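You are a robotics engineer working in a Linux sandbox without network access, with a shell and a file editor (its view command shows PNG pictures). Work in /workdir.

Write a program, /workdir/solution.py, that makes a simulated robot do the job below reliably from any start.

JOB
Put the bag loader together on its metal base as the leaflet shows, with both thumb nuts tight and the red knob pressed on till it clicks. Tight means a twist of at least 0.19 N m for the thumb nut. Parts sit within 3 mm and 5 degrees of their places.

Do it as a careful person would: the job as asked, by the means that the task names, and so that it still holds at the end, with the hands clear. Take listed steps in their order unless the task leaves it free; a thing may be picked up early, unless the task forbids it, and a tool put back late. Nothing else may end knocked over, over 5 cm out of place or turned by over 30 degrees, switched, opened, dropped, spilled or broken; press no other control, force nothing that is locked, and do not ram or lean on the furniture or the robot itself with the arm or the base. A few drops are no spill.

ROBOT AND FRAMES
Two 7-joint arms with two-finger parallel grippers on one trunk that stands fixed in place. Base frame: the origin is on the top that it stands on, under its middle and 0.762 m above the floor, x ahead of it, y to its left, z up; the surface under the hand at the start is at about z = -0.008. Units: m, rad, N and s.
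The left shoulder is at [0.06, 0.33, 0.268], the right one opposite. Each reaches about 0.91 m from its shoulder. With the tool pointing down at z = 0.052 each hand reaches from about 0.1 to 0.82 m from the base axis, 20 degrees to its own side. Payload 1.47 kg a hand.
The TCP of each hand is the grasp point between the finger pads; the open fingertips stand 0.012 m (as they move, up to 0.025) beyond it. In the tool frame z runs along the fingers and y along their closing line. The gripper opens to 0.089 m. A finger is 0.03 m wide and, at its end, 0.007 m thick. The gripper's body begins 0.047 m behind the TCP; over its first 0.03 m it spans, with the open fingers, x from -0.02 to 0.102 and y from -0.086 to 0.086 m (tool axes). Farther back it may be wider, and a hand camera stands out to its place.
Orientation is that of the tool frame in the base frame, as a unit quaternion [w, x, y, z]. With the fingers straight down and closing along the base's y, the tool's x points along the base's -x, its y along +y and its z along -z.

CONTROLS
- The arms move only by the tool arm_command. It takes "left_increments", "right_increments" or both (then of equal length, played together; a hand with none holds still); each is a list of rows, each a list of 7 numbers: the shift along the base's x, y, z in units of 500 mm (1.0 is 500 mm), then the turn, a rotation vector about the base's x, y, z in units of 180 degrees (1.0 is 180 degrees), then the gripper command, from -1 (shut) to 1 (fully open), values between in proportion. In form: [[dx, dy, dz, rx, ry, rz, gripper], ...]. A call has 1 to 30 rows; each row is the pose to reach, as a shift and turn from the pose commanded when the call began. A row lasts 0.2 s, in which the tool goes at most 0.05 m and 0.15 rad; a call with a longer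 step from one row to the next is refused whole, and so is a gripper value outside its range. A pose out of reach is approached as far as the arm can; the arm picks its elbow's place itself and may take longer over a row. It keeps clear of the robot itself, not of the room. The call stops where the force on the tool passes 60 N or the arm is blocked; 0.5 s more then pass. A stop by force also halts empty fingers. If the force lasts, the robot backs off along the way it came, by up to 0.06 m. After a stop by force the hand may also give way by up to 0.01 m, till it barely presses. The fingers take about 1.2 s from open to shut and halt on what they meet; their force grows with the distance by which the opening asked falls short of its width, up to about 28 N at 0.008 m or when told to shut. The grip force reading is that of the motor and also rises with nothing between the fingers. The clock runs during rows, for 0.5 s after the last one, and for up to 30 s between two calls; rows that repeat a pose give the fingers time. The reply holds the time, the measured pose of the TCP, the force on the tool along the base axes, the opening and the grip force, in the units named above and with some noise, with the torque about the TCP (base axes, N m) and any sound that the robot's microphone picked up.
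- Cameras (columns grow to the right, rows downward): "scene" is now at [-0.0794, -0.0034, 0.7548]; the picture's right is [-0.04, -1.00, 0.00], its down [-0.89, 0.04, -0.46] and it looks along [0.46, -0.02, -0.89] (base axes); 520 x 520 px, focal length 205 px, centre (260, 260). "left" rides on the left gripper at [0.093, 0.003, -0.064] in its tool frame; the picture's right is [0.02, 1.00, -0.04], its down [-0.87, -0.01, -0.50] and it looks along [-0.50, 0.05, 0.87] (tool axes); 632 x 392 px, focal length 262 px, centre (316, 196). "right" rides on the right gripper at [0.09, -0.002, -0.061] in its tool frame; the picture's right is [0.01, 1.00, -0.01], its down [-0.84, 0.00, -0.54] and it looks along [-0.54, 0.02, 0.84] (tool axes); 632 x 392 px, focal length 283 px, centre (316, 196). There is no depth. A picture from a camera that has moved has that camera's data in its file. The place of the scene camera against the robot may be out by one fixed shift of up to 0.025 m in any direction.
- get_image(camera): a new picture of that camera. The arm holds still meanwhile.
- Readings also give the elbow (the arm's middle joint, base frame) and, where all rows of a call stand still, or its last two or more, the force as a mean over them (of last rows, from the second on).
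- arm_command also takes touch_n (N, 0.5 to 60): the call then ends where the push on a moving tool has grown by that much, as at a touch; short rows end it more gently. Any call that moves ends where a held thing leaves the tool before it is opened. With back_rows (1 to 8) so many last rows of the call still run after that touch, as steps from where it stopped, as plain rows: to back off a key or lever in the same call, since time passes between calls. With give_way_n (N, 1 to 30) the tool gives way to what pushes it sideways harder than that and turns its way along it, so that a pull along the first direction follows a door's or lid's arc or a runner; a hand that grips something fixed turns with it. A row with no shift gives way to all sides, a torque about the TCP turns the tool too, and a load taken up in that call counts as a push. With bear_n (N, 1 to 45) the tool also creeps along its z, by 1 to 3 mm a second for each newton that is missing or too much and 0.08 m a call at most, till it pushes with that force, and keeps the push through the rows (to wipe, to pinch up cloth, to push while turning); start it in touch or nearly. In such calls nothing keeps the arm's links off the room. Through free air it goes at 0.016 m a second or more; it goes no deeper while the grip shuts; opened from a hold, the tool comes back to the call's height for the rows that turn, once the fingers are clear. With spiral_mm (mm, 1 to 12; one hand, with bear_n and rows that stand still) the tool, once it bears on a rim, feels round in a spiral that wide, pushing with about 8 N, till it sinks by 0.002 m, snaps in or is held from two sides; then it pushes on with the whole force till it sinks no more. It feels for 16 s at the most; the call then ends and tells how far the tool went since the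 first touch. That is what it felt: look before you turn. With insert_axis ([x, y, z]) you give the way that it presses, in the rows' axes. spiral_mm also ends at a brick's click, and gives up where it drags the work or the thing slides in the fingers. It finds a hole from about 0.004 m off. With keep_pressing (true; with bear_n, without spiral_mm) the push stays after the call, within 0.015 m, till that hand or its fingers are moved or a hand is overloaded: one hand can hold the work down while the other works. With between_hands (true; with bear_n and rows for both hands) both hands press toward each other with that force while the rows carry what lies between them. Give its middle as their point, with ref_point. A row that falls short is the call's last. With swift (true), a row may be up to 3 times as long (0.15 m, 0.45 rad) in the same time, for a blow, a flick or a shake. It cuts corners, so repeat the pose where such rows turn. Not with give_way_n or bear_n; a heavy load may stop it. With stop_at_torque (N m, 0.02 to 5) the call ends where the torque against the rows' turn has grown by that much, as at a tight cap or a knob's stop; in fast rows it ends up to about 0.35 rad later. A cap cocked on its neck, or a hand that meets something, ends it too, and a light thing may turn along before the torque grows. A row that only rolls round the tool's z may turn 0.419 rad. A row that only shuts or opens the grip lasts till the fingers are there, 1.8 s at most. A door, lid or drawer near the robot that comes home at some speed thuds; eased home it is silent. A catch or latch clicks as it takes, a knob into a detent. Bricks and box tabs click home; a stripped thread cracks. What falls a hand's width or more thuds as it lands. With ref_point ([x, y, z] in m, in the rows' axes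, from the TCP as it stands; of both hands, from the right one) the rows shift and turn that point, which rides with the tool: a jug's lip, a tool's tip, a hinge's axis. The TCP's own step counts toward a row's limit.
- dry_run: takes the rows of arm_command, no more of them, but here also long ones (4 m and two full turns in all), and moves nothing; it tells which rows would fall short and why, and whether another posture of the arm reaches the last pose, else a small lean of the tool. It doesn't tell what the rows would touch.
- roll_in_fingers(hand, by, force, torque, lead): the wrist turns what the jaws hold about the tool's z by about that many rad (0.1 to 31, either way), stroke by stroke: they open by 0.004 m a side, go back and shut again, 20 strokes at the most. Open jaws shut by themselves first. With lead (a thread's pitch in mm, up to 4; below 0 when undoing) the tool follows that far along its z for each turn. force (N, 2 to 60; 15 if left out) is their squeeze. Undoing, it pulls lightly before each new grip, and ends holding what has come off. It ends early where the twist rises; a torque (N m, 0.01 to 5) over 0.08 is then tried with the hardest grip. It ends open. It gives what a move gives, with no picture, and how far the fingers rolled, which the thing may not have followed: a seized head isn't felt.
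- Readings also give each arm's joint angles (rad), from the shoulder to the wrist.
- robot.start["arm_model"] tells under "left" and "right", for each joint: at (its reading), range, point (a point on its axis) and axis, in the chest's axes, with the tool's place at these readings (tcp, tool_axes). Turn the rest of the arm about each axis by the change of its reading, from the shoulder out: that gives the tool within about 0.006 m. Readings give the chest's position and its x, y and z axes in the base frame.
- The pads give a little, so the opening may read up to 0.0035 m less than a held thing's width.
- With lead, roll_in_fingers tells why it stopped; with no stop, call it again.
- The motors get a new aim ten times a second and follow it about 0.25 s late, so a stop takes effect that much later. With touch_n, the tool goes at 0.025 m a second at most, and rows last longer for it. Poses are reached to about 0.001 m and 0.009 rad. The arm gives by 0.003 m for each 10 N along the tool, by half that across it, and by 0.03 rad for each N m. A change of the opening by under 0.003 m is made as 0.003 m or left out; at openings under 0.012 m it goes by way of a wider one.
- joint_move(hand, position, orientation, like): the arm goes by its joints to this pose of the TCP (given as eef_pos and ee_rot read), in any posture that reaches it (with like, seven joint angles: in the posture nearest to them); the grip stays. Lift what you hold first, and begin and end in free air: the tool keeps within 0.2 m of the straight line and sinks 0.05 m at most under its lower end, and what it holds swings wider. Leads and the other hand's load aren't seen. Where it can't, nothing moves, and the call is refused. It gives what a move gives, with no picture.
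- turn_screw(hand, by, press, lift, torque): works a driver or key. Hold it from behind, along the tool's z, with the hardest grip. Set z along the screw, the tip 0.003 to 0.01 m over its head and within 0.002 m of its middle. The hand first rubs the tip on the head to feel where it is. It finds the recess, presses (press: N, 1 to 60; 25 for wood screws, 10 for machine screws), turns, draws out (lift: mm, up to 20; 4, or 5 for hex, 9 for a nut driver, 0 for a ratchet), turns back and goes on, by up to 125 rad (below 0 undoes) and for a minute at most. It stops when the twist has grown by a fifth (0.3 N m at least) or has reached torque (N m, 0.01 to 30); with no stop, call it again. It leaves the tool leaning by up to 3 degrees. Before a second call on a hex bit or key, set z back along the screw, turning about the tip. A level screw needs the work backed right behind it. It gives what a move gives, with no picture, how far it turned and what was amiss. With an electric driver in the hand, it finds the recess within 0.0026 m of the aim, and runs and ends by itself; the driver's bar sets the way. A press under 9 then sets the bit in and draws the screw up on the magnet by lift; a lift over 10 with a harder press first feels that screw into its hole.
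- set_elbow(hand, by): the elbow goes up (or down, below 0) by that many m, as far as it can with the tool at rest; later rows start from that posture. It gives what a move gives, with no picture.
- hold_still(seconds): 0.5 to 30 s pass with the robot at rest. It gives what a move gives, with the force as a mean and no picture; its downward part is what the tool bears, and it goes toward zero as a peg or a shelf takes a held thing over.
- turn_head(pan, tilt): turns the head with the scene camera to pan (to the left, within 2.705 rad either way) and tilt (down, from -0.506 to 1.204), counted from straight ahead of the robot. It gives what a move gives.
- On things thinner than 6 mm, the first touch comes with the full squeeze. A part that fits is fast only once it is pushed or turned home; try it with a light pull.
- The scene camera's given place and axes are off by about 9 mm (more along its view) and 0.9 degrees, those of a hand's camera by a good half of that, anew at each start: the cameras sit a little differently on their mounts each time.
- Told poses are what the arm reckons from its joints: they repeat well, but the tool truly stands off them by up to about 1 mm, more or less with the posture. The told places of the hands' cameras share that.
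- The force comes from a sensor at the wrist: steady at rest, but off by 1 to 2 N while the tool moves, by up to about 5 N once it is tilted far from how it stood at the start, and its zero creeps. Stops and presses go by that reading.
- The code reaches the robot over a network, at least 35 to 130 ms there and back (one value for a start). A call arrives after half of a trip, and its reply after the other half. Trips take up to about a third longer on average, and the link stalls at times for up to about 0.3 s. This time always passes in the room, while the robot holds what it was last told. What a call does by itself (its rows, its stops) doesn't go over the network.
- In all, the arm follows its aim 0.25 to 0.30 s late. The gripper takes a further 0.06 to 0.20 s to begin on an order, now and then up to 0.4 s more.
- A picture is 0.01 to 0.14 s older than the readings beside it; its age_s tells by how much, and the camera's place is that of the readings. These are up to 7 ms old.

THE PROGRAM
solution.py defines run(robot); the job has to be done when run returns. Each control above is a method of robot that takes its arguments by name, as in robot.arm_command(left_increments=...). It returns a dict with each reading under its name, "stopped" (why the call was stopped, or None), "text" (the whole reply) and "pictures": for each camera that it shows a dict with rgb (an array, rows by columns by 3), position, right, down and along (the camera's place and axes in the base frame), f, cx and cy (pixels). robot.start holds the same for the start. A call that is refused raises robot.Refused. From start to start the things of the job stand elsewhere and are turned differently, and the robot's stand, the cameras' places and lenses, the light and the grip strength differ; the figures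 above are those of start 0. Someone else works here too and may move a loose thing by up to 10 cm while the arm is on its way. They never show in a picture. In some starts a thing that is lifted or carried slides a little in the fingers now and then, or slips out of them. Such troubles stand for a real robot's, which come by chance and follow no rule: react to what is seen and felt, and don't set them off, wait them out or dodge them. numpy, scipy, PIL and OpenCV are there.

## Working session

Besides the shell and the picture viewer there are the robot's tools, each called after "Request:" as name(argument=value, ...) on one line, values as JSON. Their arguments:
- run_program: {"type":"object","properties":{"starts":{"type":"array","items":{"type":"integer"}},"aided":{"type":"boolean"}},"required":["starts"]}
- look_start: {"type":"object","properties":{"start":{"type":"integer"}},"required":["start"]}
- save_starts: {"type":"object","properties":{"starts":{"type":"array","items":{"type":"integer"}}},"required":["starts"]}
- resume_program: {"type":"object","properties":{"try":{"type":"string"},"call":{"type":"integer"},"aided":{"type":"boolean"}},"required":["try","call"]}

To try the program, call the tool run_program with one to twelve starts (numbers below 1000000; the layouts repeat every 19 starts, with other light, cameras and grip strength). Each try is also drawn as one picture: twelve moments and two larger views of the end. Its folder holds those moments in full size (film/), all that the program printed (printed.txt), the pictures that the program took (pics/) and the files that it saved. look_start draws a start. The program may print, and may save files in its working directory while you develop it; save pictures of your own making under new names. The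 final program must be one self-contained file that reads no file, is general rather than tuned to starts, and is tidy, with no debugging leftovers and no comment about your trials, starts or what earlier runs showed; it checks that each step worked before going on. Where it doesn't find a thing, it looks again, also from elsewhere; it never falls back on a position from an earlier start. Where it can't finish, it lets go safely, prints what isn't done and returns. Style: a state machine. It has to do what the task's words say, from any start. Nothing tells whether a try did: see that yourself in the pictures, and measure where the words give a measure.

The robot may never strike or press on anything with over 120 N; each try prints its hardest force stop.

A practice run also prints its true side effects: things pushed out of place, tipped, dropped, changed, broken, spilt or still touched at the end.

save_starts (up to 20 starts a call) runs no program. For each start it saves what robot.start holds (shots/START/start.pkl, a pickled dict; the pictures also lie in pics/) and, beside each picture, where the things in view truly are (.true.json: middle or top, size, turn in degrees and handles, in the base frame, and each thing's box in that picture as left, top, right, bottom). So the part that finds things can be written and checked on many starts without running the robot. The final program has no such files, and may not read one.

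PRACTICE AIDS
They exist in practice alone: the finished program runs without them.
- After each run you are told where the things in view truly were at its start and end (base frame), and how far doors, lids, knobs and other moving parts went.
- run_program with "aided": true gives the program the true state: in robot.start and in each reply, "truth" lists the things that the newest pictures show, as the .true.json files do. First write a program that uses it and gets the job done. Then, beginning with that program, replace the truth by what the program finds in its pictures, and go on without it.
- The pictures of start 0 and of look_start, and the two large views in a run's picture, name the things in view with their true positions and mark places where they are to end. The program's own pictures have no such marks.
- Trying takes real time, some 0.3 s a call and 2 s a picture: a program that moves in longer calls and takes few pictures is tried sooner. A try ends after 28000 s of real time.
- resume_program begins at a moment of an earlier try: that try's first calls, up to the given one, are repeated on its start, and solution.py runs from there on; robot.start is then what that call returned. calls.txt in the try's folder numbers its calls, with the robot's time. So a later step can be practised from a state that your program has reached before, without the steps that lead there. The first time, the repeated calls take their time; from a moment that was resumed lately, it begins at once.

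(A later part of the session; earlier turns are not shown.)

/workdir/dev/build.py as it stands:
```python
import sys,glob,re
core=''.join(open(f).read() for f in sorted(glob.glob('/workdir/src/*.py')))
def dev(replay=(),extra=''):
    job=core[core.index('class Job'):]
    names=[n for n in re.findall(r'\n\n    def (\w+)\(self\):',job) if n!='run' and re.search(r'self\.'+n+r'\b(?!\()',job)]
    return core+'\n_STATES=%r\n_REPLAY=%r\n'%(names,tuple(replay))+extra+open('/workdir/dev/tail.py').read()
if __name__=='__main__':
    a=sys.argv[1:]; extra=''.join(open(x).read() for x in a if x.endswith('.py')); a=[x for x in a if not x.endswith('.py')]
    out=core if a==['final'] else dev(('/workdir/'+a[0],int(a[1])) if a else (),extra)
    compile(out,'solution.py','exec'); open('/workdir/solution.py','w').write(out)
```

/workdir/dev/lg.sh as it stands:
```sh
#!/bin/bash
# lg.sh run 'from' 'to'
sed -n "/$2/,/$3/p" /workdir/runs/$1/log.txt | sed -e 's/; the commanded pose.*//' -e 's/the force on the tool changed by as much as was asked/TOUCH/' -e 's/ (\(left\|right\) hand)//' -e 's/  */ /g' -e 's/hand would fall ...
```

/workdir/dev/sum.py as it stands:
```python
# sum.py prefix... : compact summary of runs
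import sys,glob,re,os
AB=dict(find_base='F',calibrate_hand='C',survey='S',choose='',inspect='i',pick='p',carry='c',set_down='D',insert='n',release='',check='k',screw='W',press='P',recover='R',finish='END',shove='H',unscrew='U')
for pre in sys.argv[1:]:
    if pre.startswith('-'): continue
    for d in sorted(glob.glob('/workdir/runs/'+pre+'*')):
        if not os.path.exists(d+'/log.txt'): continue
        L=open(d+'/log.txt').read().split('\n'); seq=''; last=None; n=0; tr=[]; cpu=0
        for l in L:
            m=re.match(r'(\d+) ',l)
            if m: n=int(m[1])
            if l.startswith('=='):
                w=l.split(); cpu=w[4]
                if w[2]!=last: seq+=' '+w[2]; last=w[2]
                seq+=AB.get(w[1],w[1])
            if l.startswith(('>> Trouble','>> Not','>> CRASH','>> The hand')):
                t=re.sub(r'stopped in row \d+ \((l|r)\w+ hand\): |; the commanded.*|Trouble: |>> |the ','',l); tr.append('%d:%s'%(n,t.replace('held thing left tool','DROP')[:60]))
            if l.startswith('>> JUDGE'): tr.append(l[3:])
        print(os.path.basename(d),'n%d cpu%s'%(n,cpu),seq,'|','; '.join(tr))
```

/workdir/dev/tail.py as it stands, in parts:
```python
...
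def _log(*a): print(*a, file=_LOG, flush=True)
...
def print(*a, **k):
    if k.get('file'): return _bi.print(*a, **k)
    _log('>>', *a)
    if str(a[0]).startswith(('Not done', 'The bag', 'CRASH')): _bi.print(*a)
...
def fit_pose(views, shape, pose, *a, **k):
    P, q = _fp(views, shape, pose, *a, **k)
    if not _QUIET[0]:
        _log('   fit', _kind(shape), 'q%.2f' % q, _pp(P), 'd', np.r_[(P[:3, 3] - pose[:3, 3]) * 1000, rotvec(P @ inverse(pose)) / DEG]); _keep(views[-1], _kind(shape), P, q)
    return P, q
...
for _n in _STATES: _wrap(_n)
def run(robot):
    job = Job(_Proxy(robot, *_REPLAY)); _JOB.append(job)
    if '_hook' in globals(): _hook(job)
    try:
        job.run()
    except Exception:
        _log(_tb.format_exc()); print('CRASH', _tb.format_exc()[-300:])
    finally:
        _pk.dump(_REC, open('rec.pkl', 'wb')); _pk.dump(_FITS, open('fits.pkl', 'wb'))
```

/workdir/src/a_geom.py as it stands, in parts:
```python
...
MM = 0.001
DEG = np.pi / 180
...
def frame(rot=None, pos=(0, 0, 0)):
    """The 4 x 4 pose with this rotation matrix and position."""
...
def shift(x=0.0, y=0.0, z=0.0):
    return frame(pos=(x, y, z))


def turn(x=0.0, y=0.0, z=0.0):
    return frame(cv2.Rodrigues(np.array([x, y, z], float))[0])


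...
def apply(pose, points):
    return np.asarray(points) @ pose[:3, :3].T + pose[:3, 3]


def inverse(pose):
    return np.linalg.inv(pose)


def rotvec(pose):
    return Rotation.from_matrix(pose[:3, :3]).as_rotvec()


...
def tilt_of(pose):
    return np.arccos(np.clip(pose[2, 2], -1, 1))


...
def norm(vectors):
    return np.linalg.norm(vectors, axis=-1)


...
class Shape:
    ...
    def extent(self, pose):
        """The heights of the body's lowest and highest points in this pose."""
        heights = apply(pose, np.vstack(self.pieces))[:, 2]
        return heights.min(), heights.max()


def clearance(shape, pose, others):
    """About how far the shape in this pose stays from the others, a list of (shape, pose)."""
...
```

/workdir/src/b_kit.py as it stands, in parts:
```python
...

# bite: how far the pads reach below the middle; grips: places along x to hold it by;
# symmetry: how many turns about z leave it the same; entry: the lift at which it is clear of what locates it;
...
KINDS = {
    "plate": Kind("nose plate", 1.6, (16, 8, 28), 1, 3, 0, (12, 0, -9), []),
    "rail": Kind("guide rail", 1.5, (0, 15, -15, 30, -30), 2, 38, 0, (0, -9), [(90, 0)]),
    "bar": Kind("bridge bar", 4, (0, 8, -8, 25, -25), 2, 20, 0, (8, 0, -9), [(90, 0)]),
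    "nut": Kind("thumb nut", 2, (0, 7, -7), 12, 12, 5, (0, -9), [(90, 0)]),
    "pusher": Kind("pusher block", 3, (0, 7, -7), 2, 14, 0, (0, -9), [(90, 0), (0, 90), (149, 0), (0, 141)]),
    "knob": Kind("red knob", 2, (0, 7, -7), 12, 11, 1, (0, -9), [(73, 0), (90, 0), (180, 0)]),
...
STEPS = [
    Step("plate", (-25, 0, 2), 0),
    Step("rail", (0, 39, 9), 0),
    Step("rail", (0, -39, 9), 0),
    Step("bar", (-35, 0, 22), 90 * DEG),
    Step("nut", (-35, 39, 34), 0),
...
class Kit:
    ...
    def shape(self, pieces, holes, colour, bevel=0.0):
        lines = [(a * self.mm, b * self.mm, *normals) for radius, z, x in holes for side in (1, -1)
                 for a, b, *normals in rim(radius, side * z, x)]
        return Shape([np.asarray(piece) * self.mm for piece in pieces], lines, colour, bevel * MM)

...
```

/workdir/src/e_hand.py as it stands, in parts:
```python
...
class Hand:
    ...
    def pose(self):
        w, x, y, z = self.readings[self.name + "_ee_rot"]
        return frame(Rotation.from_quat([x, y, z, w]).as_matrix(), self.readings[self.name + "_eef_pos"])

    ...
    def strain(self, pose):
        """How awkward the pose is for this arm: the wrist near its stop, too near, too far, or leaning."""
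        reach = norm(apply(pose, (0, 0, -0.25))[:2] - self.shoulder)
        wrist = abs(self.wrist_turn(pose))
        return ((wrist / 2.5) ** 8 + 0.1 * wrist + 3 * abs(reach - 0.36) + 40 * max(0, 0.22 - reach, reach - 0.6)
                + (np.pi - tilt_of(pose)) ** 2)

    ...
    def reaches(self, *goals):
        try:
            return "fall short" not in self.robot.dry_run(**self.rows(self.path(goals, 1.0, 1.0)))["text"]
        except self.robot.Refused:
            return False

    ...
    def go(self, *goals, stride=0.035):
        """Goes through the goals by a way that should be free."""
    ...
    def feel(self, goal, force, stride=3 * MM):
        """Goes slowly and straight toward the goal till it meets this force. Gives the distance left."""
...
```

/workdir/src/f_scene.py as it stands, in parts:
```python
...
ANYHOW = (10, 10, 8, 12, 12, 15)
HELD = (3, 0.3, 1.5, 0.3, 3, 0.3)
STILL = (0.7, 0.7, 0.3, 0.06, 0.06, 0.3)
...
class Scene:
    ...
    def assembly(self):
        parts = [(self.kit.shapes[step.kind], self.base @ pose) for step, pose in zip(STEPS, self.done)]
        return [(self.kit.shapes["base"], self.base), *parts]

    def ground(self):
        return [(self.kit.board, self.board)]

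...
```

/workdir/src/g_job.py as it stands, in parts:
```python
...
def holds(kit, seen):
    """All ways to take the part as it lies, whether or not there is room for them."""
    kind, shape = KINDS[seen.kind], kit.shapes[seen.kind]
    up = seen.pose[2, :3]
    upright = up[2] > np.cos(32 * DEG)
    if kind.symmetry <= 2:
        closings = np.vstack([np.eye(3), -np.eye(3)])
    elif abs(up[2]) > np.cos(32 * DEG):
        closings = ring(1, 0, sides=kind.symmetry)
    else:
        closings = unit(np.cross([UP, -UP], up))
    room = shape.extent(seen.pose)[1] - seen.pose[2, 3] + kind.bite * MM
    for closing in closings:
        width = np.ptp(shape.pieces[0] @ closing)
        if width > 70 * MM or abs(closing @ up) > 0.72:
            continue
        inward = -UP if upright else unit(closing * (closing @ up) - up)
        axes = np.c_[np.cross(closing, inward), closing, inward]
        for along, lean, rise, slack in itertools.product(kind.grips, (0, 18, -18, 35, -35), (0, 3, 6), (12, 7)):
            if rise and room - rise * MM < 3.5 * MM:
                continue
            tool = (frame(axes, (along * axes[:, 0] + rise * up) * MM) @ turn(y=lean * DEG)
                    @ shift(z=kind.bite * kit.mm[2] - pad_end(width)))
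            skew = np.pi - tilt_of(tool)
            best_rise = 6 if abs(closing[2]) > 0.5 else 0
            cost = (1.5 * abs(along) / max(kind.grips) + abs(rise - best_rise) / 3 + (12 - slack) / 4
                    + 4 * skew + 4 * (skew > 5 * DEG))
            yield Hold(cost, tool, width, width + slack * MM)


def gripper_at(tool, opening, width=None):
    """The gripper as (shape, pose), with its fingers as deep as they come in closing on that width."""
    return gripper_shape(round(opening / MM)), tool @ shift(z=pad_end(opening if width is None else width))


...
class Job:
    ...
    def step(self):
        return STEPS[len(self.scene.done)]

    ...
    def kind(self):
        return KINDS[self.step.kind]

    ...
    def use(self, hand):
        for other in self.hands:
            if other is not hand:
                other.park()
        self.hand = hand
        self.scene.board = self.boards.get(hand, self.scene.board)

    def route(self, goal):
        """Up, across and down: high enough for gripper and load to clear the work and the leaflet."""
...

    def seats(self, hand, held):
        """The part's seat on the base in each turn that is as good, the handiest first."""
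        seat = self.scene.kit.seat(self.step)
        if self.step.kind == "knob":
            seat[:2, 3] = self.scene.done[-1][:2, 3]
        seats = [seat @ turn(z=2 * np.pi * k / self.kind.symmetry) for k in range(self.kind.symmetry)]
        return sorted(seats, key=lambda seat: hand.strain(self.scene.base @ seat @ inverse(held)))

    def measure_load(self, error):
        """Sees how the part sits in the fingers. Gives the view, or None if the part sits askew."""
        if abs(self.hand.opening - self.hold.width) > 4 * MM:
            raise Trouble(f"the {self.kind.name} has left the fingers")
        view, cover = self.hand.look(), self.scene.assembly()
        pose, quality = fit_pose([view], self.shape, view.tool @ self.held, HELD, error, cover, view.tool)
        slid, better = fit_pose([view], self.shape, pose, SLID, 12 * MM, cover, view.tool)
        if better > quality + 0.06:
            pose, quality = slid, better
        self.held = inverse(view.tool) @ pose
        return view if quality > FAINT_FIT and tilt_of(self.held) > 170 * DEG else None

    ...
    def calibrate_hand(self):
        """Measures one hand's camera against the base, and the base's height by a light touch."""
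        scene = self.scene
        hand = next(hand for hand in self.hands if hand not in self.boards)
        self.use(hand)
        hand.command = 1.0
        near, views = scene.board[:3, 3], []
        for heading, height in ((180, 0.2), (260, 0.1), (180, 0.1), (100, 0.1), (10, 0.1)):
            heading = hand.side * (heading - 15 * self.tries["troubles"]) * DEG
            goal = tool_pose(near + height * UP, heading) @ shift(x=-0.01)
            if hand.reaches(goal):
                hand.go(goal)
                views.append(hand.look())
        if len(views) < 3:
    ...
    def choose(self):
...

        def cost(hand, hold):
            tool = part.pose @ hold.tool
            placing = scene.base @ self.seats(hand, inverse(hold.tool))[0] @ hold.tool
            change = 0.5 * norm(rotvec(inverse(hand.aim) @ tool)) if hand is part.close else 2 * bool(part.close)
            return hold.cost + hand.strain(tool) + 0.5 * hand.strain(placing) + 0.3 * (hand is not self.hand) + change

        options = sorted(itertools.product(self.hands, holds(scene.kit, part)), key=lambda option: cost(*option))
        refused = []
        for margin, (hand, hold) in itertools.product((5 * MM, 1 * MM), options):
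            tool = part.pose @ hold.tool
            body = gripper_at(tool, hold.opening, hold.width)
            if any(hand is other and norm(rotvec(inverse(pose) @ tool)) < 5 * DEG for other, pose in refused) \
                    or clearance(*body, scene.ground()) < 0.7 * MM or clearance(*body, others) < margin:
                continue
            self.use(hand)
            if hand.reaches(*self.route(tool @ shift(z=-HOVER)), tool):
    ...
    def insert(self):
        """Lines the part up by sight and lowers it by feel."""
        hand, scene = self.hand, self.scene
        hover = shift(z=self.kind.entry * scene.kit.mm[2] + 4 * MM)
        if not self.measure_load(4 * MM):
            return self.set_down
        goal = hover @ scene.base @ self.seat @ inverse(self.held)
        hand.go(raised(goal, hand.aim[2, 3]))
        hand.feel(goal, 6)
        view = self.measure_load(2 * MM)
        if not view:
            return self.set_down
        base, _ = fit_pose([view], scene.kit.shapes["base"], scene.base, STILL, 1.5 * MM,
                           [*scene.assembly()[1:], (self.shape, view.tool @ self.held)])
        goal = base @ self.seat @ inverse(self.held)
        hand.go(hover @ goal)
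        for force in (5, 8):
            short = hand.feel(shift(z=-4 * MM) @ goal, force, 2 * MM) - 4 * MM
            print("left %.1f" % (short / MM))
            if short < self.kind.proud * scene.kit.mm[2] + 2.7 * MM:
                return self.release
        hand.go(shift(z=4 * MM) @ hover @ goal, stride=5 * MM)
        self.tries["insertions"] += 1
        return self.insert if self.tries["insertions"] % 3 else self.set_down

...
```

```bash
cd /workdir && python3 dev/sum.py 012 | cut -c1-700; dev/lg.sh 012_start1 'inspect 0' 'set_down' | head -40; dev/lg.sh 012_start2 'insert 0' 'set_down' | head -12;  grep -h 'TOUCH [-0-9]\|CAL' runs/012*/log.txt
```

```text
012_start0 n1088 cpu157  0FCSCSRipcnk 1ipRiipcnk 2ipcnk 3ipcnk 4ipcnkWk 5ipcnkWk 6ipcnnnDipcnnnDipcnnnDipcnnnDiRpcnnnDipcnnnDipcnnnDipcnnnDipcnnnDiRpcnnnDipcnnnDipcnnnDipcRRSRRiiRRSSRSEND | 63:no hand can get at nose plate; 104:guide rail has moved; 483:pusher block is hard to make out; 709:pusher block is hard to make out; 855:DROP; 856:pusher block has left fingers; 899:no hand can get at pusher block; 941:no hand can get at pusher block; 957:pusher block is hard to make out; 997:no hand can get at pusher block; 1045:no hand can get at pusher block; 1088:no hand can get at pusher block; 1088:Not done: pusher block, red knob
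012_start1 n137 cpu55  0FCSCSipcnRcnRDRRSRSRRSRSSSRSEND | 69:force on tool passed its limit at 74 N (readings are from af; 78:force on tool passed its limit at 72 N (readings are from af; 85:no hand can get at nose plate; 86:no hand can get at nose plate; 90:no hand can get at nose plate; 95:no hand can get at nose plate; 96:no hand can get at nose plate; 100:no hand can get at nose plate; 132:no hand can get at nose plate; 136:no hand can get at nose plate; 137:Not done: nose plate, guide rail, guide rail, bridge bar, th
012_start2 n155 cpu62  0FCSCSSRSSipcnRDRSRSSRSRSRRRSEND | 70:no hand can get at nose plate; 100:force on tool passed its limit at 75 N (readings are from af; 107:no hand can get at nose plate; 112:no hand can get at nose plate; 118:no hand can get at nose plate; 122:no hand can get at nose plate; 127:no hand can get at nose plate; 149:no hand can get at nose plate; 150:no hand can get at nose plate; 154:no hand can get at nose plate; 155:Not done: nose plate, guide rail, guide rail, bridge bar, th
== inspect 0 cpu 11
49 dry r ok
50 t87 r n9 d[ 37.2 140.5 -124.9] p [481.6 13.3 126.7] F [-0.1, -0.2, 0.2] w88.7 g0 q7 1.1 
51 img right
52 t90 r n11 d[ 0. 0. -0.] p [482.3 13.6 127. ] F [-0.2, 0.0, -0.1] w88.7 g0 q7 2.1 
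53 img right
 see plate q0.69 [478.6 18.9 17.2] yaw 107.5 tilt 0.1
== choose 0 cpu 15
54 dry r ok
== pick 0 cpu 15
55 t96 r n2 d[0. 0. 0.] p [482.2 13.5 126.8] F [-0.3, -0.1, -0.1] w68.7 g0 q7 2.1 
56 t97 r n4 d[ -1. -1.5 -16.1] p [480.5 12.1 110.4] F [-0.2, -0.2, 0.0] w68.7 g0 q7 2.1 
57 t101 r n16 d[ -0. -0. -45.] {touch_n: 8} p [480.9 11.8 65.6] F [-0.3, -0.2, 0.0] w68.7 g0 q7 2.1 
58 img right
 fit plate q0.62 [478.3 19. 17.3] yaw 107.5 tilt 0.1 d [-0.24 0.03 0.09 -0.04 -0.01 0.01]
 fit plate q0.69 [478.5 18.9 17.4] yaw 107.6 tilt 0.1 d [-0.1 0.01 0.18 -0.06 -0.01 0.03]
59 t104 r n11 d[ -0.1 0. -29.8] {touch_n: 8} p [480.8 12.2 35.9] F [-0.4, -0.2, 0.0] w68.7 g0 q7 2.1 
60 t106 r n2 d[0. 0. 0.] p [480.9 12.2 36.1] F [-0.1, 0.0, 0.2] w57.1 g27 q7 2.1 
61 t107 r n4 d[ 0. 0. 15.] p [480.7 11.7 50.9] F [-0.1, -0.1, -0.5] w57.1 g27 q7 2.1 
== carry 0 cpu 15
62 dry r ok
63 t112 r n23 d[-116.8 -11.3 56. ] p [363.9 0.4 106.6] F [-0.1, 0.0, -0.5] w57.1 g27 q7 -0.3 
64 t114 r n5 d[-24.6 -2.4 0. ] p [338.8 -1.8 107.2] F [-0.1, -0.1, -0.5] w57.1 g27 q7 -0.8 
== insert 0 cpu 15
65 img right
 fit plate q0.78 [340.2 -9. 88.6] yaw -79.1 tilt 0.8 d [ 0.22 -0.37 0.23 0.5 0.14 -0.02]
 fit plate q0.78 [340.2 -9. 88.6] yaw -79.1 tilt 0.8 d [ 0.01 0. 0.01 -0. 0.03 -0. ]
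66 t115 r n2 d[-0.3 0.5 0. ] p [339. -1.6 107. ] F [-0.3, -0.2, -0.4] w57.1 g27 q7 -0.8 
67 t118 r n17 d[ 0. 0. -47.7] {touch_n: 6} p [339.3 -0.8 82.5] F [-1.0, -0.5, 1.2] w57.1 g27 q7 -0.7 stopped in row 10: TOUCH
68 img right
 fit plate q0.77 [340.8 -8.4 64. ] yaw -79.1 tilt 0.4 d [-0.02 -0.02 0.05 0.02 -0.06 -0. ]
 fit plate q0.77 [340.8 -8.4 64. ] yaw -79.1 tilt 0.4 d [-0. -0. -0. 0. -0.03 -0. ]
 fit base q0.55 [345.7 -35.1 32.1] yaw -79.4 tilt 0.0 d [ 0.05 -0.6 0.17 0.01 0. -0.19]
69 t119 r n2 d[ 0.2 -0.6 -23.1] p [340.6 -0.1 82.3] F [-0.8, -1.3, 2.3] w57.1 g27 q7 -0.7 stops so far: 1, the hardest at 74 N | stopped in row 2: the force on the tool p
>> Trouble: stopped in row 2: the force on the tool passed its limit at 74 N (the readings are from after the stop)
== recover 0 cpu 15
70 t121 r n4 d[ 0. 0. 24.9] p [340.1 0.3 106.9] F [-0.4, -0.1, -0.5] w57.1 g27 q7 -0.7 stops so far: 1, the hardest at 74 N
71 img right
 fit plate q0.77 [341.7 -7.3 88.5] yaw -79.2 tilt 0.1 d [ 0.02 -0. -0.03 0.04 0.04 -0.02]
 fit plate q0.77 [341.7 -7.3 88.5] yaw -79.2 tilt 0.2 d [ 0. 0. 0. -0. 0.02 0. ]
== insert 0 cpu 32
96 img left
 fit plate q0.70 [348.4 150.6 99.2] yaw -123.0 tilt 0.2 d [ 0.37 0.54 0.14 -0.11 0.05 0.03]
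 fit plate q0.69 [348.4 150.6 99.2] yaw -123.0 tilt 0.2 d [-0. -0. 0. -0.01 -0.01 0. ]
97 t159 l n2 d[-0.4 -0.6 0. ] p [353.1 156.5 118.3] F [0.0, 0.0, 0.1] w57.7 g26 q7 1.4 
98 t162 l n18 d[ 0. 0. -50.1] {touch_n: 6} p [353.3 156. 94.7] F [0.3, -0.3, 0.8] w57.7 g27 q7 1.4 stopped in row 11: TOUCH
99 img left
 fit plate q0.72 [349. 149.6 75.5] yaw -123.1 tilt 0.2 d [-0.02 -0.05 -0.02 -0.04 -0.04 -0.02]
 fit plate q0.72 [349. 149.6 75.5] yaw -123.1 tilt 0.2 d [-0. 0. 0. -0.03 -0.04 -0. ]
 fit base q0.66 [334.5 128.6 40.7] yaw -122.8 tilt 0.0 d [ 0.08 0.34 0.69 0.01 -0. -0.03]
100 t163 l n2 d[ 0.1 0.4 -25.4] p [353.7 155.8 94.7] F [-0.4, 0.5, 0.7] w57.7 g27 q7 1.4 stops so far: 1, the hardest at 75 N | stopped in row 2: the force on the tool pa
>> Trouble: stopped in row 2: the force on the tool passed its limit at 75 N (the readings are from after the stop)
   CAL [-5.67  1.46 10.59 10.8  -8.31 -0.87] [277.3 -58.3  27.5] yaw -92.4 tilt 0.0 0.9241 0.9625 q0.86
>> TOUCH 1.37 base 28.9 0.1
   CAL [-1.87 -3.71  4.32  7.45 -3.5  -3.22] [278.5 -58.6  28.3] yaw -92.5 tilt 0.0 0.9224 0.9589 q0.86
>> TOUCH 0.37 base 28.7 0.4
   CAL [-2.99 -2.8   1.25 21.65  3.13 -3.64] [346.1 -34.2  31. ] yaw -79.2 tilt 0.0 1.0212 0.9773 q0.79
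>> TOUCH 1.31 base 32.3 1.6
   CAL [-0.5   0.61  0.05  6.81  8.6  -5.51] [345.6 -34.5  29.8] yaw -79.2 tilt 0.0 1.0240 0.9925 q0.80
>> TOUCH 2.18 base 31.9 0.0
   CAL [ 1.41 -0.3   1.28  3.72 -7.08 -4.88] [334.5 128.2  39.3] yaw -122.8 tilt 0.0 1.0285 1.0844 q0.81
>> TOUCH 0.62 base 40.0 0.2
   CAL [ 4.7   3.41 -5.38  7.42 -8.41  4.6 ] [333.6 128.6  39.7] yaw -122.7 tilt 0.0 1.0218 1.0895 q0.83
>> TOUCH 0.28 base 39.9 0.0
```

```bash
cd /workdir && dev/lg.sh 012_start0 'pick 6' 'set_down' | head -33; grep '>> check\|>> left' runs/012_start0/log.txt | head -18 | tr '\n' ' '; echo;  dev/lg.sh 012_start0 'inspect 1' 'carry 1' | grep -v dry | head -30; grep roll_in runs/012_start0/log.txt | cut -c1-200
```

```text
== pick 6 cpu 56
305 t874 r n2 d[0. 0. 0.] p [ 365.8 -156. 127. ] F [-0.3, 0.6, -0.3] w63.7 g0 q7 -0.8 
306 t875 r n4 d[ -0.6 -0.5 -27. ] p [ 364.3 -156.6 99.3] F [-0.5, 0.4, -0.1] w63.7 g0 q7 -0.8 
307 t879 r n17 d[ -0. 0. -45.] {touch_n: 8} p [ 364.6 -156.6 54.1] F [-0.8, 0.0, -0.3] w63.7 g0 q7 -0.8 
308 img right
 fit pusher q0.70 [ 365.1 -156.6 6.5] yaw 162.3 tilt 0.0 d [ 0.17 -0.16 0.57 -0.01 0. 0.11]
 fit pusher q0.73 [ 365.1 -156.4 6.6] yaw 162.3 tilt 0.0 d [0.15 0.03 0.72 0. 0.01 0.07]
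309 t882 r n11 d[ 0.1 0. -29.3] {touch_n: 8} p [ 365.2 -156.2 25.2] F [-0.8, 0.8, -0.3] w63.7 g0 q7 -0.7 
310 t884 r n2 d[0. 0. 0.] p [ 365.3 -156.2 25.4] F [-1.2, 0.4, 0.7] w52.2 g27 q7 -0.7 
311 t885 r n4 d[ 0. 0. 15.] p [ 364.4 -156.3 40.3] F [-0.5, 0.1, -0.8] w52.2 g27 q7 -0.7 
== carry 6 cpu 56
312 dry r ok
313 t888 r n9 d[-88.1 71.7 66.3] p [276.6 -84.7 106.3] F [-0.5, 0.0, -0.6] w52.2 g26 q7 -0.8 
== insert 6 cpu 56
314 img right
 fit pusher q0.71 [277. -85.7 87.3] yaw 177.7 tilt 2.9 d [ 0.25 -0.51 -0.26 -2.69 0.24 0.08]
 fit pusher q0.71 [277. -85.7 87.3] yaw 177.7 tilt 3.0 d [ 0.02 -0.03 -0.02 -0.07 0.02 0.03]
315 t889 r n2 d[-0.3 -0.4 0. ] p [276.8 -85.8 106.9] F [-0.6, -0.2, -0.9] w52.2 g27 q7 -0.9 
316 t892 r n12 d[ 0. 0. -31.5] {touch_n: 6} p [276.5 -85.3 75. ] F [-0.8, -0.4, -0.6] w52.2 g27 q7 -0.8 
317 img right
 fit pusher q0.67 [276.8 -84.8 56. ] yaw 177.7 tilt 0.3 d [-0.01 0.23 0.16 0.39 -0. 0.02]
 fit pusher q0.67 [276.8 -84.8 56. ] yaw 177.7 tilt 0.3 d [-0. 0.01 0.01 0.01 0. 0.01]
 fit base q0.57 [278.1 -59.4 28.8] yaw -92.6 tilt 0.0 d [-0.06 -0.22 0.06 0. -0. -0.07]
318 t893 r n2 d[-0.1 -0.3 -0.1] p [276.7 -86.1 74.8] F [-0.9, 0.0, -0.4] w52.2 g28 q7 -0.8 
319 t895 r n12 d[ 0. 0. -21.4] {touch_n: 5} p [276.1 -85.9 69.4] F [-0.2, -0.2, 0.5] w52.2 g27 q7 -0.8 stopped in row 5: TOUCH
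>> left 12.1
320 t896 r n10 d[ 0. 0. -16.1] {touch_n: 8} p [276.1 -85.9 69.2] F [-1.0, -0.7, 0.4] w52.2 g27 q7 -0.8 stopped in row 3: TOUCH
>> left 11.9
321 t897 r n3 d[0. 0. 9.5] p [275.9 -85.1 78.7] F [-0.3, 0.1, -0.3] w52.2 g27 q7 -0.8 
== insert 6 cpu 56
322 img right
 fit pusher q0.65 [276.4 -84.8 59.8] yaw 177.8 tilt 0.1 d [ 0.04 0.01 0.02 -0.02 0.03 0. ]
 fit pusher q0.65 [276.4 -84.8 59.8] yaw 177.8 tilt 0.1 d [ 0. -0.01 -0.01 -0.02 0.01 -0.01]
>> left 0.8 >> check [-0.  -0.6  0.3] [0.3 0.  0. ] 0.79 >> left 0.5 >> check [0.7 0.3 0.9] [ 0.2 -0.2  0.2] 0.75 >> left 0.7 >> check [-0.7  0.   0.5] [ 0.3 -0.2 -0.1] 0.78 >> left 1.0 >> check [-0.   0.6  0.6] [-0.2  0.1  0.2] 0.8 >> left 6.6 >> check [ 0.1 -0.1  1.4] [-0.1 -0.  -1.2] 0.61 >> check [0.3 0.1 0.1] [-0.1 -0.1 -3.2] 0.68 >> left 6.8 >> check [-0.3 -0.   2.1] [ 0.   0.  -3.8] 0.66 >> check [-0.2 -0.  -0.1] [-0.1  0.  -3.8] 0.74 >> left 12.1 >> left 11.9 >> left 11.9 >> left 11.9 
== inspect 1 cpu 20
96 t151 l n12 d[-86.5 152.7 -0.1] p [191.3 117.4 122.3] F [0.0, -0.3, -0.3] w88.9 g0 q7 1.0 
97 img left
98 t154 l n11 d[0. 0. 0.] p [191.3 117.3 122. ] F [-0.2, -0.2, -0.1] w88.9 g0 q7 0.1 
99 img left
 see rail q0.83 [190.7 118.3 9.3] yaw 95.1 tilt 0.0
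 see knob q0.80 [206.2 31. 13.1] yaw 0.5 tilt 0.0
== choose 1 cpu 23
== pick 1 cpu 24
101 t160 l n2 d[0. 0. 0.] p [191.3 117.4 122.1] F [-0.1, -0.4, -0.1] w29.0 g0 q7 0.1 
102 t161 l n4 d[ -1.1 0.9 -15.8] p [189.8 118.6 106.6] F [-0.2, -0.3, 0.0] w29.0 g0 q7 0.1 
103 t165 l n16 d[ -0. 0. -45.] {touch_n: 8} p [190.3 118.6 61.6] F [0.0, -0.1, -0.2] w29.0 g0 q7 0.1 
104 img left
 fit rail q0.08 [190.7 118.5 9.4] yaw 95.1 tilt 0.0 d [0.05 0.23 0.04 0. 0. 0.01]
>> Trouble: the guide rail has moved
== recover 1 cpu 24
105 t167 l n6 d[ 0. -0. 60.8] p [189.9 117.9 122.3] F [-0.2, -0.3, -0.5] w29.0 g0 q7 0.1 
== choose 1 cpu 24
== inspect 1 cpu 24
108 t171 l n11 d[ 0. -0. 0.] p [190.2 118.4 122.3] F [-0.1, -0.3, -0.3] w88.9 g0 q7 1.0 
109 img left
110 t174 l n11 d[0. 0. 0.] p [190.5 118. 122.4] F [-0.2, -0.3, -0.1] w88.9 g0 q7 0.1 
111 img left
 see rail q0.76 [247. 101.3 9.7] yaw 98.9 tilt 0.0
 see knob q0.80 [206.1 31. 12.9] yaw -6.0 tilt 0.0
== choose 1 cpu 27
== inspect 1 cpu 27
114 t179 l n9 d[187.8 78.8 0. ] p [378.5 197.4 121.9] F [-0.2, -0.3, -0.3] w88.9 g0 q7 -0.0 
115 img left
116 t182 l n11 d[0. 0. 0.] p [378. 196.5 122.6] F [-0.2, -0.2, -0.3] w88.9 g0 q7 0.9 
232 t393 roll_in_fingers r  {'by': 8.0, 'lead': 1.0, 'torque': 0.28} p [315.9 -27.9  87. ] F [-0.3, -0.1, -0.8] w38.5 g0 q7 1.6 fingers rolled: 7.994 | strokes: 4
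234 t426 roll_in_fingers r  {'by': 8.0, 'lead': 1.0, 'torque': 0.28} p [315.9 -28.   83.9] F [-0.1, 0.5, -0.3] w38.5 g0 q7 1.6 fingers rolled: 7.994 | strokes: 4
236 t460 roll_in_fingers r  {'by': 8.0, 'lead': 1.0, 'torque': 0.28} p [315.5 -27.5  84.5] F [-0.1, 0.5, 0.0] w38.8 g0 q7 1.6 fingers rolled: 7.994 | strokes: 4
238 t494 roll_in_fingers r  {'by': 8.0, 'lead': 1.0, 'torque': 0.28} p [315.8 -27.2  84.5] F [-0.2, 0.7, -0.9] w38.5 g0 q7 1.6 fingers rolled: 7.994 | strokes: 4
240 t528 roll_in_fingers r  {'by': 8.0, 'lead': 1.0, 'torque': 0.28} p [315.9 -27.3  83. ] F [-0.3, 0.2, -0.7] w38.5 g0 q7 1.6 fingers rolled: 7.994 | strokes: 4
242 t593 roll_in_fingers r  {'by': 8.0, 'lead': 1.0, 'torque': 0.28} p [316.8 -27.9  82.5] F [-0.3, 0.1, -0.5] w38.5 g0 q7 -2.1 fingers rolled: 7.034 | strokes: 8 | stopped: the twist at the wrist ros
281 t687 roll_in_fingers r  {'by': 8.0, 'lead': 1.0, 'torque': 0.28} p [243.2 -24.3  86.3] F [-0.6, 0.5, 0.1] w38.5 g0 q7 1.5 fingers rolled: 7.994 | strokes: 4
283 t721 roll_in_fingers r  {'by': 8.0, 'lead': 1.0, 'torque': 0.28} p [243.6 -24.7  84.2] F [0.0, 0.1, -0.3] w38.5 g0 q7 1.6 fingers rolled: 7.994 | strokes: 4
285 t755 roll_in_fingers r  {'by': 8.0, 'lead': 1.0, 'torque': 0.28} p [243.7 -25.4  84.2] F [-0.5, 0.1, 0.0] w38.8 g0 q7 1.6 fingers rolled: 7.994 | strokes: 4
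287 t789 roll_in_fingers r  {'by': 8.0, 'lead': 1.0, 'torque': 0.28} p [243.4 -25.2  83.3] F [-0.6, 0.4, 0.1] w38.5 g0 q7 1.6 fingers rolled: 7.994 | strokes: 4
289 t823 roll_in_fingers r  {'by': 8.0, 'lead': 1.0, 'torque': 0.28} p [243.9 -25.3  83.9] F [-0.5, 0.3, 0.1] w38.5 g0 q7 1.6 fingers rolled: 7.994 | strokes: 4
291 t852 roll_in_fingers r  {'by': 8.0, 'lead': 1.0, 'torque': 0.28} p [243.4 -25.   84.1] F [-0.6, 0.3, 0.1] w39.5 g0 q7 1.0 fingers rolled: 3.927 | strokes: 4 | stopped: the twist at the wrist rose 
```

```bash
cd /workdir && cat > dev/ed.py <<'EOF'
def ed(f,*pairs):
    p='/workdir/'+f; s=open(p).read()
    for old,new in zip(pairs[::2],pairs[1::2]):
        if isinstance(old,tuple):
            a=s.index(old[0]); b=s.index(old[1],a+1) if old[1] else len(s); s=s[:a]+new+s[b:]
        else:
            assert s.count(old)==1,(s.count(old),old); s=s.replace(old,new)
    open(p,'w').write(s)
EOF
python3 - <<'EOF'
exec(open('/workdir/dev/ed.py').read())
ed('src/b_kit.py','1.6, (16, 8, 28)','1.6, (17, 24, 0)','(0, 15, -15, 30, -30)','(0, 12, 30)','(0, 8, -8, 25, -25)','(0, 8, 25)','"thumb nut", 2, (0, 7, -7)','"thumb nut", 2, (0, 7)','3, (0, 7, -7)','3, (0, 7)','2, (0, 7, -7)','2, (0, 7)',
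 'grips: places along x to hold it by','grips: how far off its middle to hold it, the best first')
ed('src/g_job.py',
("    room = shape.extent","    for closing in"),"    overlap = shape.extent(seen.pose)[1] - seen.pose[2, 3] + kind.bite * kit.mm[2]\n    grips = sorted({side * along for along in kind.grips for side in (1, -1)})\n",
("        for along, lean, rise","            tool = (frame"),"""        for along, lean, rise, slack in itertools.product(grips, (0, 18, -18, 35, -35), (0, 1.2, 3, 6), (12, 7)):
            if overlap - rise * MM < 1.6 * MM:
                continue
""",
"1.5 * abs(along) / max(kind.grips)","kind.grips.index(abs(along))",
("    def seats(","    def measure_load"),'''    def seats(self):
        """The part's seat on the base, in each turn that is as good."""
        seat = self.scene.kit.seat(self.step)
        if self.step.kind == "knob":
            seat[:2, 3] = self.scene.done[-1][:2, 3]
        return [seat @ turn(z=2 * np.pi * k / self.kind.symmetry) for k in range(self.kind.symmetry)]

    def has_room(self, seat, held, width):
        """Whether a part held like this can go into the seat, with the hand upright and room to let go."""
        tool = shift(z=3 * MM) @ self.scene.base @ seat @ inverse(held)
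        return (tilt_of(held) > 170 * DEG
                and clearance(*gripper_at(tool, width + 8 * MM, width), self.scene.assembly()) > MM)

''',
("        def cost(hand, hold)","            change ="),"""        seats = self.seats()

        def cost(hand, hold):
            tool = part.pose @ hold.tool
            placing = min(hand.strain(scene.base @ seat @ hold.tool) for seat in seats) if len(seats) <= 2 else 0
""",
"0.5 * hand.strain(placing)","0.5 * placing",
("        refused = []","            self.use(hand)\n            if hand.reaches(*self.route(tool @"),"""        demands = [(True, 5 * MM), (True, MM), (False, 5 * MM), (False, MM)] + [(False, -1)] * (not part.close)
        refused = []
        for (direct, margin), (hand, hold) in itertools.product(demands, options):
            tool = part.pose @ hold.tool
            body = gripper_at(tool, hold.opening, hold.width)
            if (any(hand is other and norm(rotvec(inverse(pose) @ tool)) < 5 * DEG for other, pose in refused)
                    or direct and not any(self.has_room(seat, inverse(hold.tool), hold.width) for seat in seats)
                    or part.close and clearance(*body, scene.ground()) < -0.2 * MM
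                    or clearance(*body, others) < margin):
                continue
""",
("        hand.feel(goal, 6)\n","        self.tries[\"insertions\"] += 1"),"""        if hand.feel(goal, 6) < 2 * MM:
            view = self.measure_load(2 * MM)
            if not view:
                return self.set_down
            base, _ = fit_pose([view], scene.kit.shapes["base"], scene.base, STILL, 1.5 * MM,
                               [*scene.assembly()[1:], (self.shape, view.tool @ self.held)])
            goal = base @ self.seat @ inverse(self.held)
            hand.feel(hover @ goal, 6)
            for force in (5, 8):
                short = hand.feel(shift(z=-4 * MM) @ goal, force, 2 * MM) - 4 * MM
                print("left %.1f" % (short / MM))
                if short < self.kind.proud * scene.kit.mm[2] + 2.7 * MM:
                    return self.release
        hand.go(self.route(hand.aim)[0], stride=6 * MM)
""")
ed('src/b_kit.py','12, 12, 5,','12, 12, 6,')
ed('src/f_scene.py','HELD = (3, 0.3, 1.5, 0.3, 3, 0.3)','HELD = (1, 0.3, 0.7, 0.3, 0.7, 0.3)')
ed('dev/tail.py',"        job.run()\n","""        job.run()
        if 'truth' in robot.start: _judge(robot, job)
""","def run(robot):","""def _judge(robot, job):
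    T = robot.get_image(camera='scene')['truth']; B = [t for t in T if t['name'] == 'loader base'] or [t for r in _REC if isinstance(r[2], dict) for t in r[2].get('truth', []) if t['name'] == 'loader base'][-1:]
    b = B[0]; kit = job.scene.kit; sz = b['size'][2] / 0.068; s = b['size'][0] / 0.12
    P = frame(pos=(*b['centre'][:2], b['foot_top_z'][0] + 0.03 * sz)) @ turn(z=b['yaw'] * DEG); out = []
    for st in STEPS:
        name = {'knob': 'pusher knob'}.get(st.kind, KINDS[st.kind].name); want = np.array(st.seat) * (s, s, sz)
        C = [(apply(inverse(P), (*t['centre'][:2], t['foot_top_z'][0] + 0.006 * sz if st.kind == 'pusher' else t['centre'][2])) * 1000 - want, t) for t in T if t['name'] == name]
        if not C: out.append('?'); continue
        e, t = min(C, key=lambda c: norm(c[0])); dy = 0 if KINDS[st.kind].symmetry > 2 else abs((t['yaw'] - b['yaw'] + 45) % 90 - 45)
        out.append('%.0f' % norm(e) + ('!%s' % e.round(0) if norm(e) > 2.4 else '') + ('!a%.0f' % max(dy, t['tilt']) if max(dy, t['tilt']) > 2.5 else ''))
    _log('>> JUDGE', ' '.join(out))
def run(robot):""")
EOF
python3 dev/build.py
```

```text
(no output)
```

Request:
run_program(starts=[0,1,2,3,4,5], aided=true)

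```text
start 0: the program ran to its end; ended at 422 s after 341 calls; force stops 0; side effects: none; picture: runs/013_start0/film.png
truly, at the start (base frame, m): nose plate middle [0.406, -0.047, 0.014], turned -111.0 degrees; guide rail middle [0.191, 0.118, 0.009], turned -85.0 degrees; guide rail middle [0.379, 0.197, 0.009], turned 1.0 degrees; bridge bar middle [0.26, -0.161, 0.012], turned 57.0 degrees; pusher block middle [0.365, -0.156, 0.016], turned 72.0 degrees; thumb nut middle [0.319, -0.31, 0.001], turned -113.0 degrees; thumb nut middle [0.407, -0.214, 0.008], turned -85.0 degrees; pusher knob middle [0.207, 0.03, 0.013], turned 85.0 degrees; bag loader leaflet middle [0.557, -0.071, 0.12], turned -89.0 degrees; loader base middle [0.278, -0.058, 0.033], turned -92.0 degrees; bag loader kitting board middle [0.306, -0.041, 0.002], turned -92.0 degrees
truly, at the end (base frame, m): nose plate middle [0.406, -0.047, 0.014], turned -111.0 degrees; guide rail middle [0.191, 0.118, 0.009], turned -85.0 degrees; guide rail middle [0.379, 0.197, 0.009], turned 1.0 degrees; bridge bar middle [0.26, -0.161, 0.012], turned 57.0 degrees; pusher block middle [0.365, -0.156, 0.016], turned 72.0 degrees; thumb nut middle [0.319, -0.31, 0.001], turned -113.0 degrees; thumb nut middle [0.407, -0.214, 0.008], turned -85.0 degrees; pusher knob middle [0.207, 0.03, 0.013], turned 85.0 degrees
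Not done: nose plate, guide rail, guide rail, bridge bar, thumb nut, thumb nut, pusher block, red knob

start 1: the program ran to its end; ended at 106 s after 61 calls; force stops 0; side effects: loader plate is still touched; picture: runs/013_start1/film.png
truly, at the start (base frame, m): nose plate middle [0.479, 0.019, 0.017], turned 108.0 degrees; guide rail middle [0.285, 0.173, 0.012], turned -107.0 degrees; guide rail middle [0.223, 0.074, 0.012], turned -73.0 degrees; bridge bar middle [0.349, -0.167, 0.015], turned 91.0 degrees; pusher block middle [0.366, 0.126, 0.019], turned -176.0 degrees; thumb nut middle [0.253, -0.304, 0.003], turned -121.0 degrees; thumb nut middle [0.228, -0.118, 0.004], turned 153.0 degrees; pusher knob middle [0.427, -0.224, 0.016], turned 173.0 degrees; loader base middle [0.346, -0.034, 0.036], turned -79.0 degrees; bag loader kitting board middle [0.372, -0.009, 0.005], turned -79.0 degrees; bag loader leaflet middle [0.641, 0.042, 0.118], turned -81.0 degrees
truly, at the end (base frame, m): nose plate middle [0.479, 0.019, 0.032], turned 107.0 degrees; guide rail middle [0.285, 0.173, 0.012], turned -107.0 degrees; guide rail middle [0.223, 0.074, 0.012], turned -73.0 degrees; bridge bar middle [0.349, -0.167, 0.015], turned 91.0 degrees; pusher block middle [0.366, 0.126, 0.019], turned -176.0 degrees; thumb nut middle [0.253, -0.304, 0.003], turned -121.0 degrees; thumb nut middle [0.228, -0.118, 0.004], turned 153.0 degrees; pusher knob middle [0.427, -0.224, 0.016], turned 173.0 degrees; bag loader kitting board middle [0.372, -0.009, 0.005], turned -79.0 degrees; loader base middle [0.346, -0.034, 0.036], turned -79.0 degrees; bag loader leaflet middle [0.641, 0.042, 0.118], turned -81.0 degrees
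CRASH 
                                                                                 ~^^^^^^^
  File "solution.py", line 1152, in carry
    for seat in self.seats(self.hand, self.held):
                ~~~~~~~~~~^^^^^^^^^^^^^^^^^^^^^^
TypeError: Job.seats() takes 1 positional argument but 3 were given

start 2: the program ran to its end; ended at 161 s after 116 calls; force stops 0; side effects: loader plate is still touched; picture: runs/013_start2/film.png
truly, at the start (base frame, m): nose plate middle [0.461, 0.078, 0.023], turned -116.0 degrees; guide rail middle [0.554, 0.29, 0.018], turned 156.0 degrees; guide rail middle [0.263, 0.224, 0.018], turned -136.0 degrees; bridge bar middle [0.234, 0.031, 0.021], turned -106.0 degrees; pusher block middle [0.366, -0.075, 0.026], turned -35.0 degrees; thumb nut middle [0.224, -0.053, 0.017], turned -133.0 degrees; pusher knob middle [0.281, -0.07, 0.022], turned 2.0 degrees; bag loader leaflet middle [0.597, -0.033, 0.141], turned -122.0 degrees; loader base middle [0.334, 0.129, 0.044], turned -123.0 degrees; bag loader kitting board middle [0.371, 0.129, 0.01], turned -123.0 degrees
truly, at the end (base frame, m): nose plate middle [0.461, 0.079, 0.039], turned -116.0 degrees; guide rail middle [0.554, 0.29, 0.018], turned 156.0 degrees; guide rail middle [0.263, 0.224, 0.018], turned -136.0 degrees; bridge bar middle [0.234, 0.031, 0.021], turned -106.0 degrees; pusher block middle [0.366, -0.075, 0.026], turned -35.0 degrees; thumb nut middle [0.092, -0.023, 0.017], turned -150.0 degrees; thumb nut middle [0.224, -0.053, 0.017], turned -133.0 degrees; pusher knob middle [0.281, -0.07, 0.022], turned 2.0 degrees; bag loader kitting board middle [0.371, 0.129, 0.01], turned -123.0 degrees; loader base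 middle [0.334, 0.129, 0.044], turned -123.0 degrees; bag loader leaflet middle [0.597, -0.033, 0.141], turned -122.0 degrees
CRASH 
                                                                                 ~^^^^^^^
  File "solution.py", line 1152, in carry
    for seat in self.seats(self.hand, self.held):
                ~~~~~~~~~~^^^^^^^^^^^^^^^^^^^^^^
TypeError: Job.seats() takes 1 positional argument but 3 were given

start 3: the program ran to its end; ended at 117 s after 64 calls; force stops 0; side effects: loader plate is still touched; picture: runs/013_start3/film.png
truly, at the start (base frame, m): nose plate middle [0.398, 0.074, 0.019], turned -107.0 degrees; guide rail middle [0.171, 0.064, 0.013], turned 109.0 degrees; guide rail middle [0.222, 0.186, 0.013], turned 67.0 degrees; bridge bar middle [0.229, -0.075, 0.017], turned -92.0 degrees; pusher block middle [0.371, -0.071, 0.021], turned -141.0 degrees; thumb nut middle [0.145, -0.102, 0.012], turned -80.0 degrees; thumb nut middle [0.306, -0.222, 0.003], turned -115.0 degrees; pusher knob middle [0.34, -0.133, 0.018], turned -82.0 degrees; bag loader leaflet middle [0.568, 0.119, 0.126], turned -92.0 degrees; bag loader kitting board middle [0.297, 0.079, 0.006], turned -93.0 degrees; loader base middle [0.266, 0.06, 0.04], turned -93.0 degrees
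truly, at the end (base frame, m): nose plate middle [0.398, 0.075, 0.034], turned -107.0 degrees; guide rail middle [0.171, 0.064, 0.013], turned 109.0 degrees; guide rail middle [0.222, 0.186, 0.013], turned 67.0 degrees; bridge bar middle [0.229, -0.075, 0.017], turned -92.0 degrees; pusher block middle [0.371, -0.071, 0.021], turned -141.0 degrees; thumb nut middle [0.145, -0.102, 0.012], turned -80.0 degrees; thumb nut middle [0.306, -0.222, 0.003], turned -115.0 degrees; pusher knob middle [0.34, -0.133, 0.018], turned -82.0 degrees; bag loader kitting board middle [0.297, 0.079, 0.006], turned -93.0 degrees; loader base middle [0.266, 0.06, 0.04], turned -93.0 degrees; bag loader leaflet middle [0.568, 0.119, 0.126], turned -92.0 degrees
CRASH 
                                                                                 ~^^^^^^^
  File "solution.py", line 1152, in carry
    for seat in self.seats(self.hand, self.held):
                ~~~~~~~~~~^^^^^^^^^^^^^^^^^^^^^^
TypeError: Job.seats() takes 1 positional argument but 3 were given

start 4: the program ran to its end; ended at 120 s after 64 calls; force stops 0; side effects: loader plate is still touched; picture: runs/013_start4/film.png
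truly, at the start (base frame, m): nose plate middle [0.464, -0.097, 0.016], turned -63.0 degrees; guide rail middle [0.265, 0.086, 0.011], turned -73.0 degrees; guide rail middle [0.366, 0.08, 0.011], turned -123.0 degrees; bridge bar middle [0.298, -0.218, 0.014], turned -107.0 degrees; pusher block middle [0.383, -0.252, 0.018], turned 172.0 degrees; thumb nut middle [0.473, -0.296, 0.01], turned -20.0 degrees; thumb nut middle [0.366, -0.004, 0.01], turned -171.0 degrees; pusher knob middle [0.217, -0.343, 0.015], turned -8.0 degrees; bag loader leaflet middle [0.639, -0.146, 0.124], turned -98.0 degrees; bag loader kitting board middle [0.363, -0.087, 0.004], turned -96.0 degrees; loader base middle [0.331, -0.104, 0.035], turned -96.0 degrees
truly, at the end (base frame, m): nose plate middle [0.464, -0.098, 0.031], turned -63.0 degrees; guide rail middle [0.265, 0.086, 0.011], turned -73.0 degrees; guide rail middle [0.366, 0.08, 0.011], turned -123.0 degrees; bridge bar middle [0.298, -0.218, 0.014], turned -107.0 degrees; pusher block middle [0.383, -0.252, 0.018], turned 172.0 degrees; thumb nut middle [0.473, -0.296, 0.01], turned -20.0 degrees; thumb nut middle [0.366, -0.004, 0.01], turned -171.0 degrees; pusher knob middle [0.217, -0.343, 0.015], turned -8.0 degrees; bag loader kitting board middle [0.363, -0.087, 0.004], turned -96.0 degrees; loader base middle [0.331, -0.104, 0.035], turned -96.0 degrees; bag loader leaflet middle [0.639, -0.146, 0.124], turned -98.0 degrees
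CRASH 
                                                                                 ~^^^^^^^
  File "solution.py", line 1152, in carry
    for seat in self.seats(self.hand, self.held):
                ~~~~~~~~~~^^^^^^^^^^^^^^^^^^^^^^
TypeError: Job.seats() takes 1 positional argument but 3 were given

start 5: the program ran to its end; ended at 122 s after 65 calls; force stops 0; side effects: loader plate is still touched; picture: runs/013_start5/film.png
truly, at the start (base frame, m): nose plate middle [0.378, -0.074, 0.012], turned 85.0 degrees; guide rail middle [0.251, 0.138, 0.008], turned -178.0 degrees; guide rail middle [0.306, 0.064, 0.008], turned -21.0 degrees; bridge bar middle [0.224, -0.201, 0.01], turned 106.0 degrees; pusher block middle [0.379, -0.202, 0.014], turned 35.0 degrees; thumb nut middle [0.313, -0.251, 0.007], turned 124.0 degrees; thumb nut middle [0.213, -0.336, 0.0], turned 133.0 degrees; pusher knob middle [0.345, -0.319, 0.011], turned 1.0 degrees; bag loader leaflet middle [0.532, -0.089, 0.102], turned -94.0 degrees; loader base middle [0.257, -0.088, 0.029], turned -94.0 degrees; bag loader kitting board middle [0.286, -0.072, 0.001], turned -94.0 degrees
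truly, at the end (base frame, m): nose plate middle [0.378, -0.074, 0.027], turned 85.0 degrees; guide rail middle [0.251, 0.138, 0.008], turned -178.0 degrees; guide rail middle [0.306, 0.064, 0.008], turned -21.0 degrees; bridge bar middle [0.224, -0.201, 0.01], turned 106.0 degrees; pusher block middle [0.379, -0.202, 0.014], turned 35.0 degrees; thumb nut middle [0.313, -0.251, 0.007], turned 124.0 degrees; thumb nut middle [0.213, -0.336, 0.0], turned 133.0 degrees; bag loader kitting board middle [0.286, -0.072, 0.001], turned -94.0 degrees; loader base middle [0.257, -0.088, 0.029], turned -94.0 degrees; bag loader leaflet middle [0.532, -0.089, 0.102], turned -94.0 degrees
CRASH 
                                                                                 ~^^^^^^^
  File "solution.py", line 1152, in carry
    for seat in self.seats(self.hand, self.held):
                ~~~~~~~~~~^^^^^^^^^^^^^^^^^^^^^^
TypeError: Job.seats() takes 1 positional argument but 3 were given
```

```bash
cd /workdir; python3 dev/sum.py 013 | cut -c1-600
```

```text
013_start0 n340 cpu127  0FCSCSRSSSiSiSiRiSRSiRSRSRSiSSSiSiSRRiSiREND | 71:no hand can get at nose plate; 130:no hand can get at nose plate; 154:right hand did not get through; 166:nose plate is hard to make out; 191:no hand can get at nose plate; 216:no hand can get at nose plate; 277:no hand can get at nose plate; 299:no hand can get at nose plate; 318:nose plate is hard to make out; 340:no hand can get at nose plate; 340:Not done: nose plate, guide rail, guide rail, bridge bar, th; JUDGE 129![  8. 128. -16.]!a19 218![-173. -129.  -28.]!a7 184![-173.  -57.  -28.]!a7 142![136. -14. -37.]!a31 2
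013_start1 n61 cpu14  0FCSCSipc | 61:CRASH 
013_start2 n116 cpu32  0FCSCSSRRSSipc | 70:no hand can get at nose plate; 92:no hand can get at nose plate; 116:CRASH 
013_start3 n64 cpu20  0FCSCSipc | 64:CRASH 
013_start4 n64 cpu20  0FCSCSipc | 64:CRASH 
013_start5 n65 cpu20  0FCSCSipc | 65:CRASH 
```

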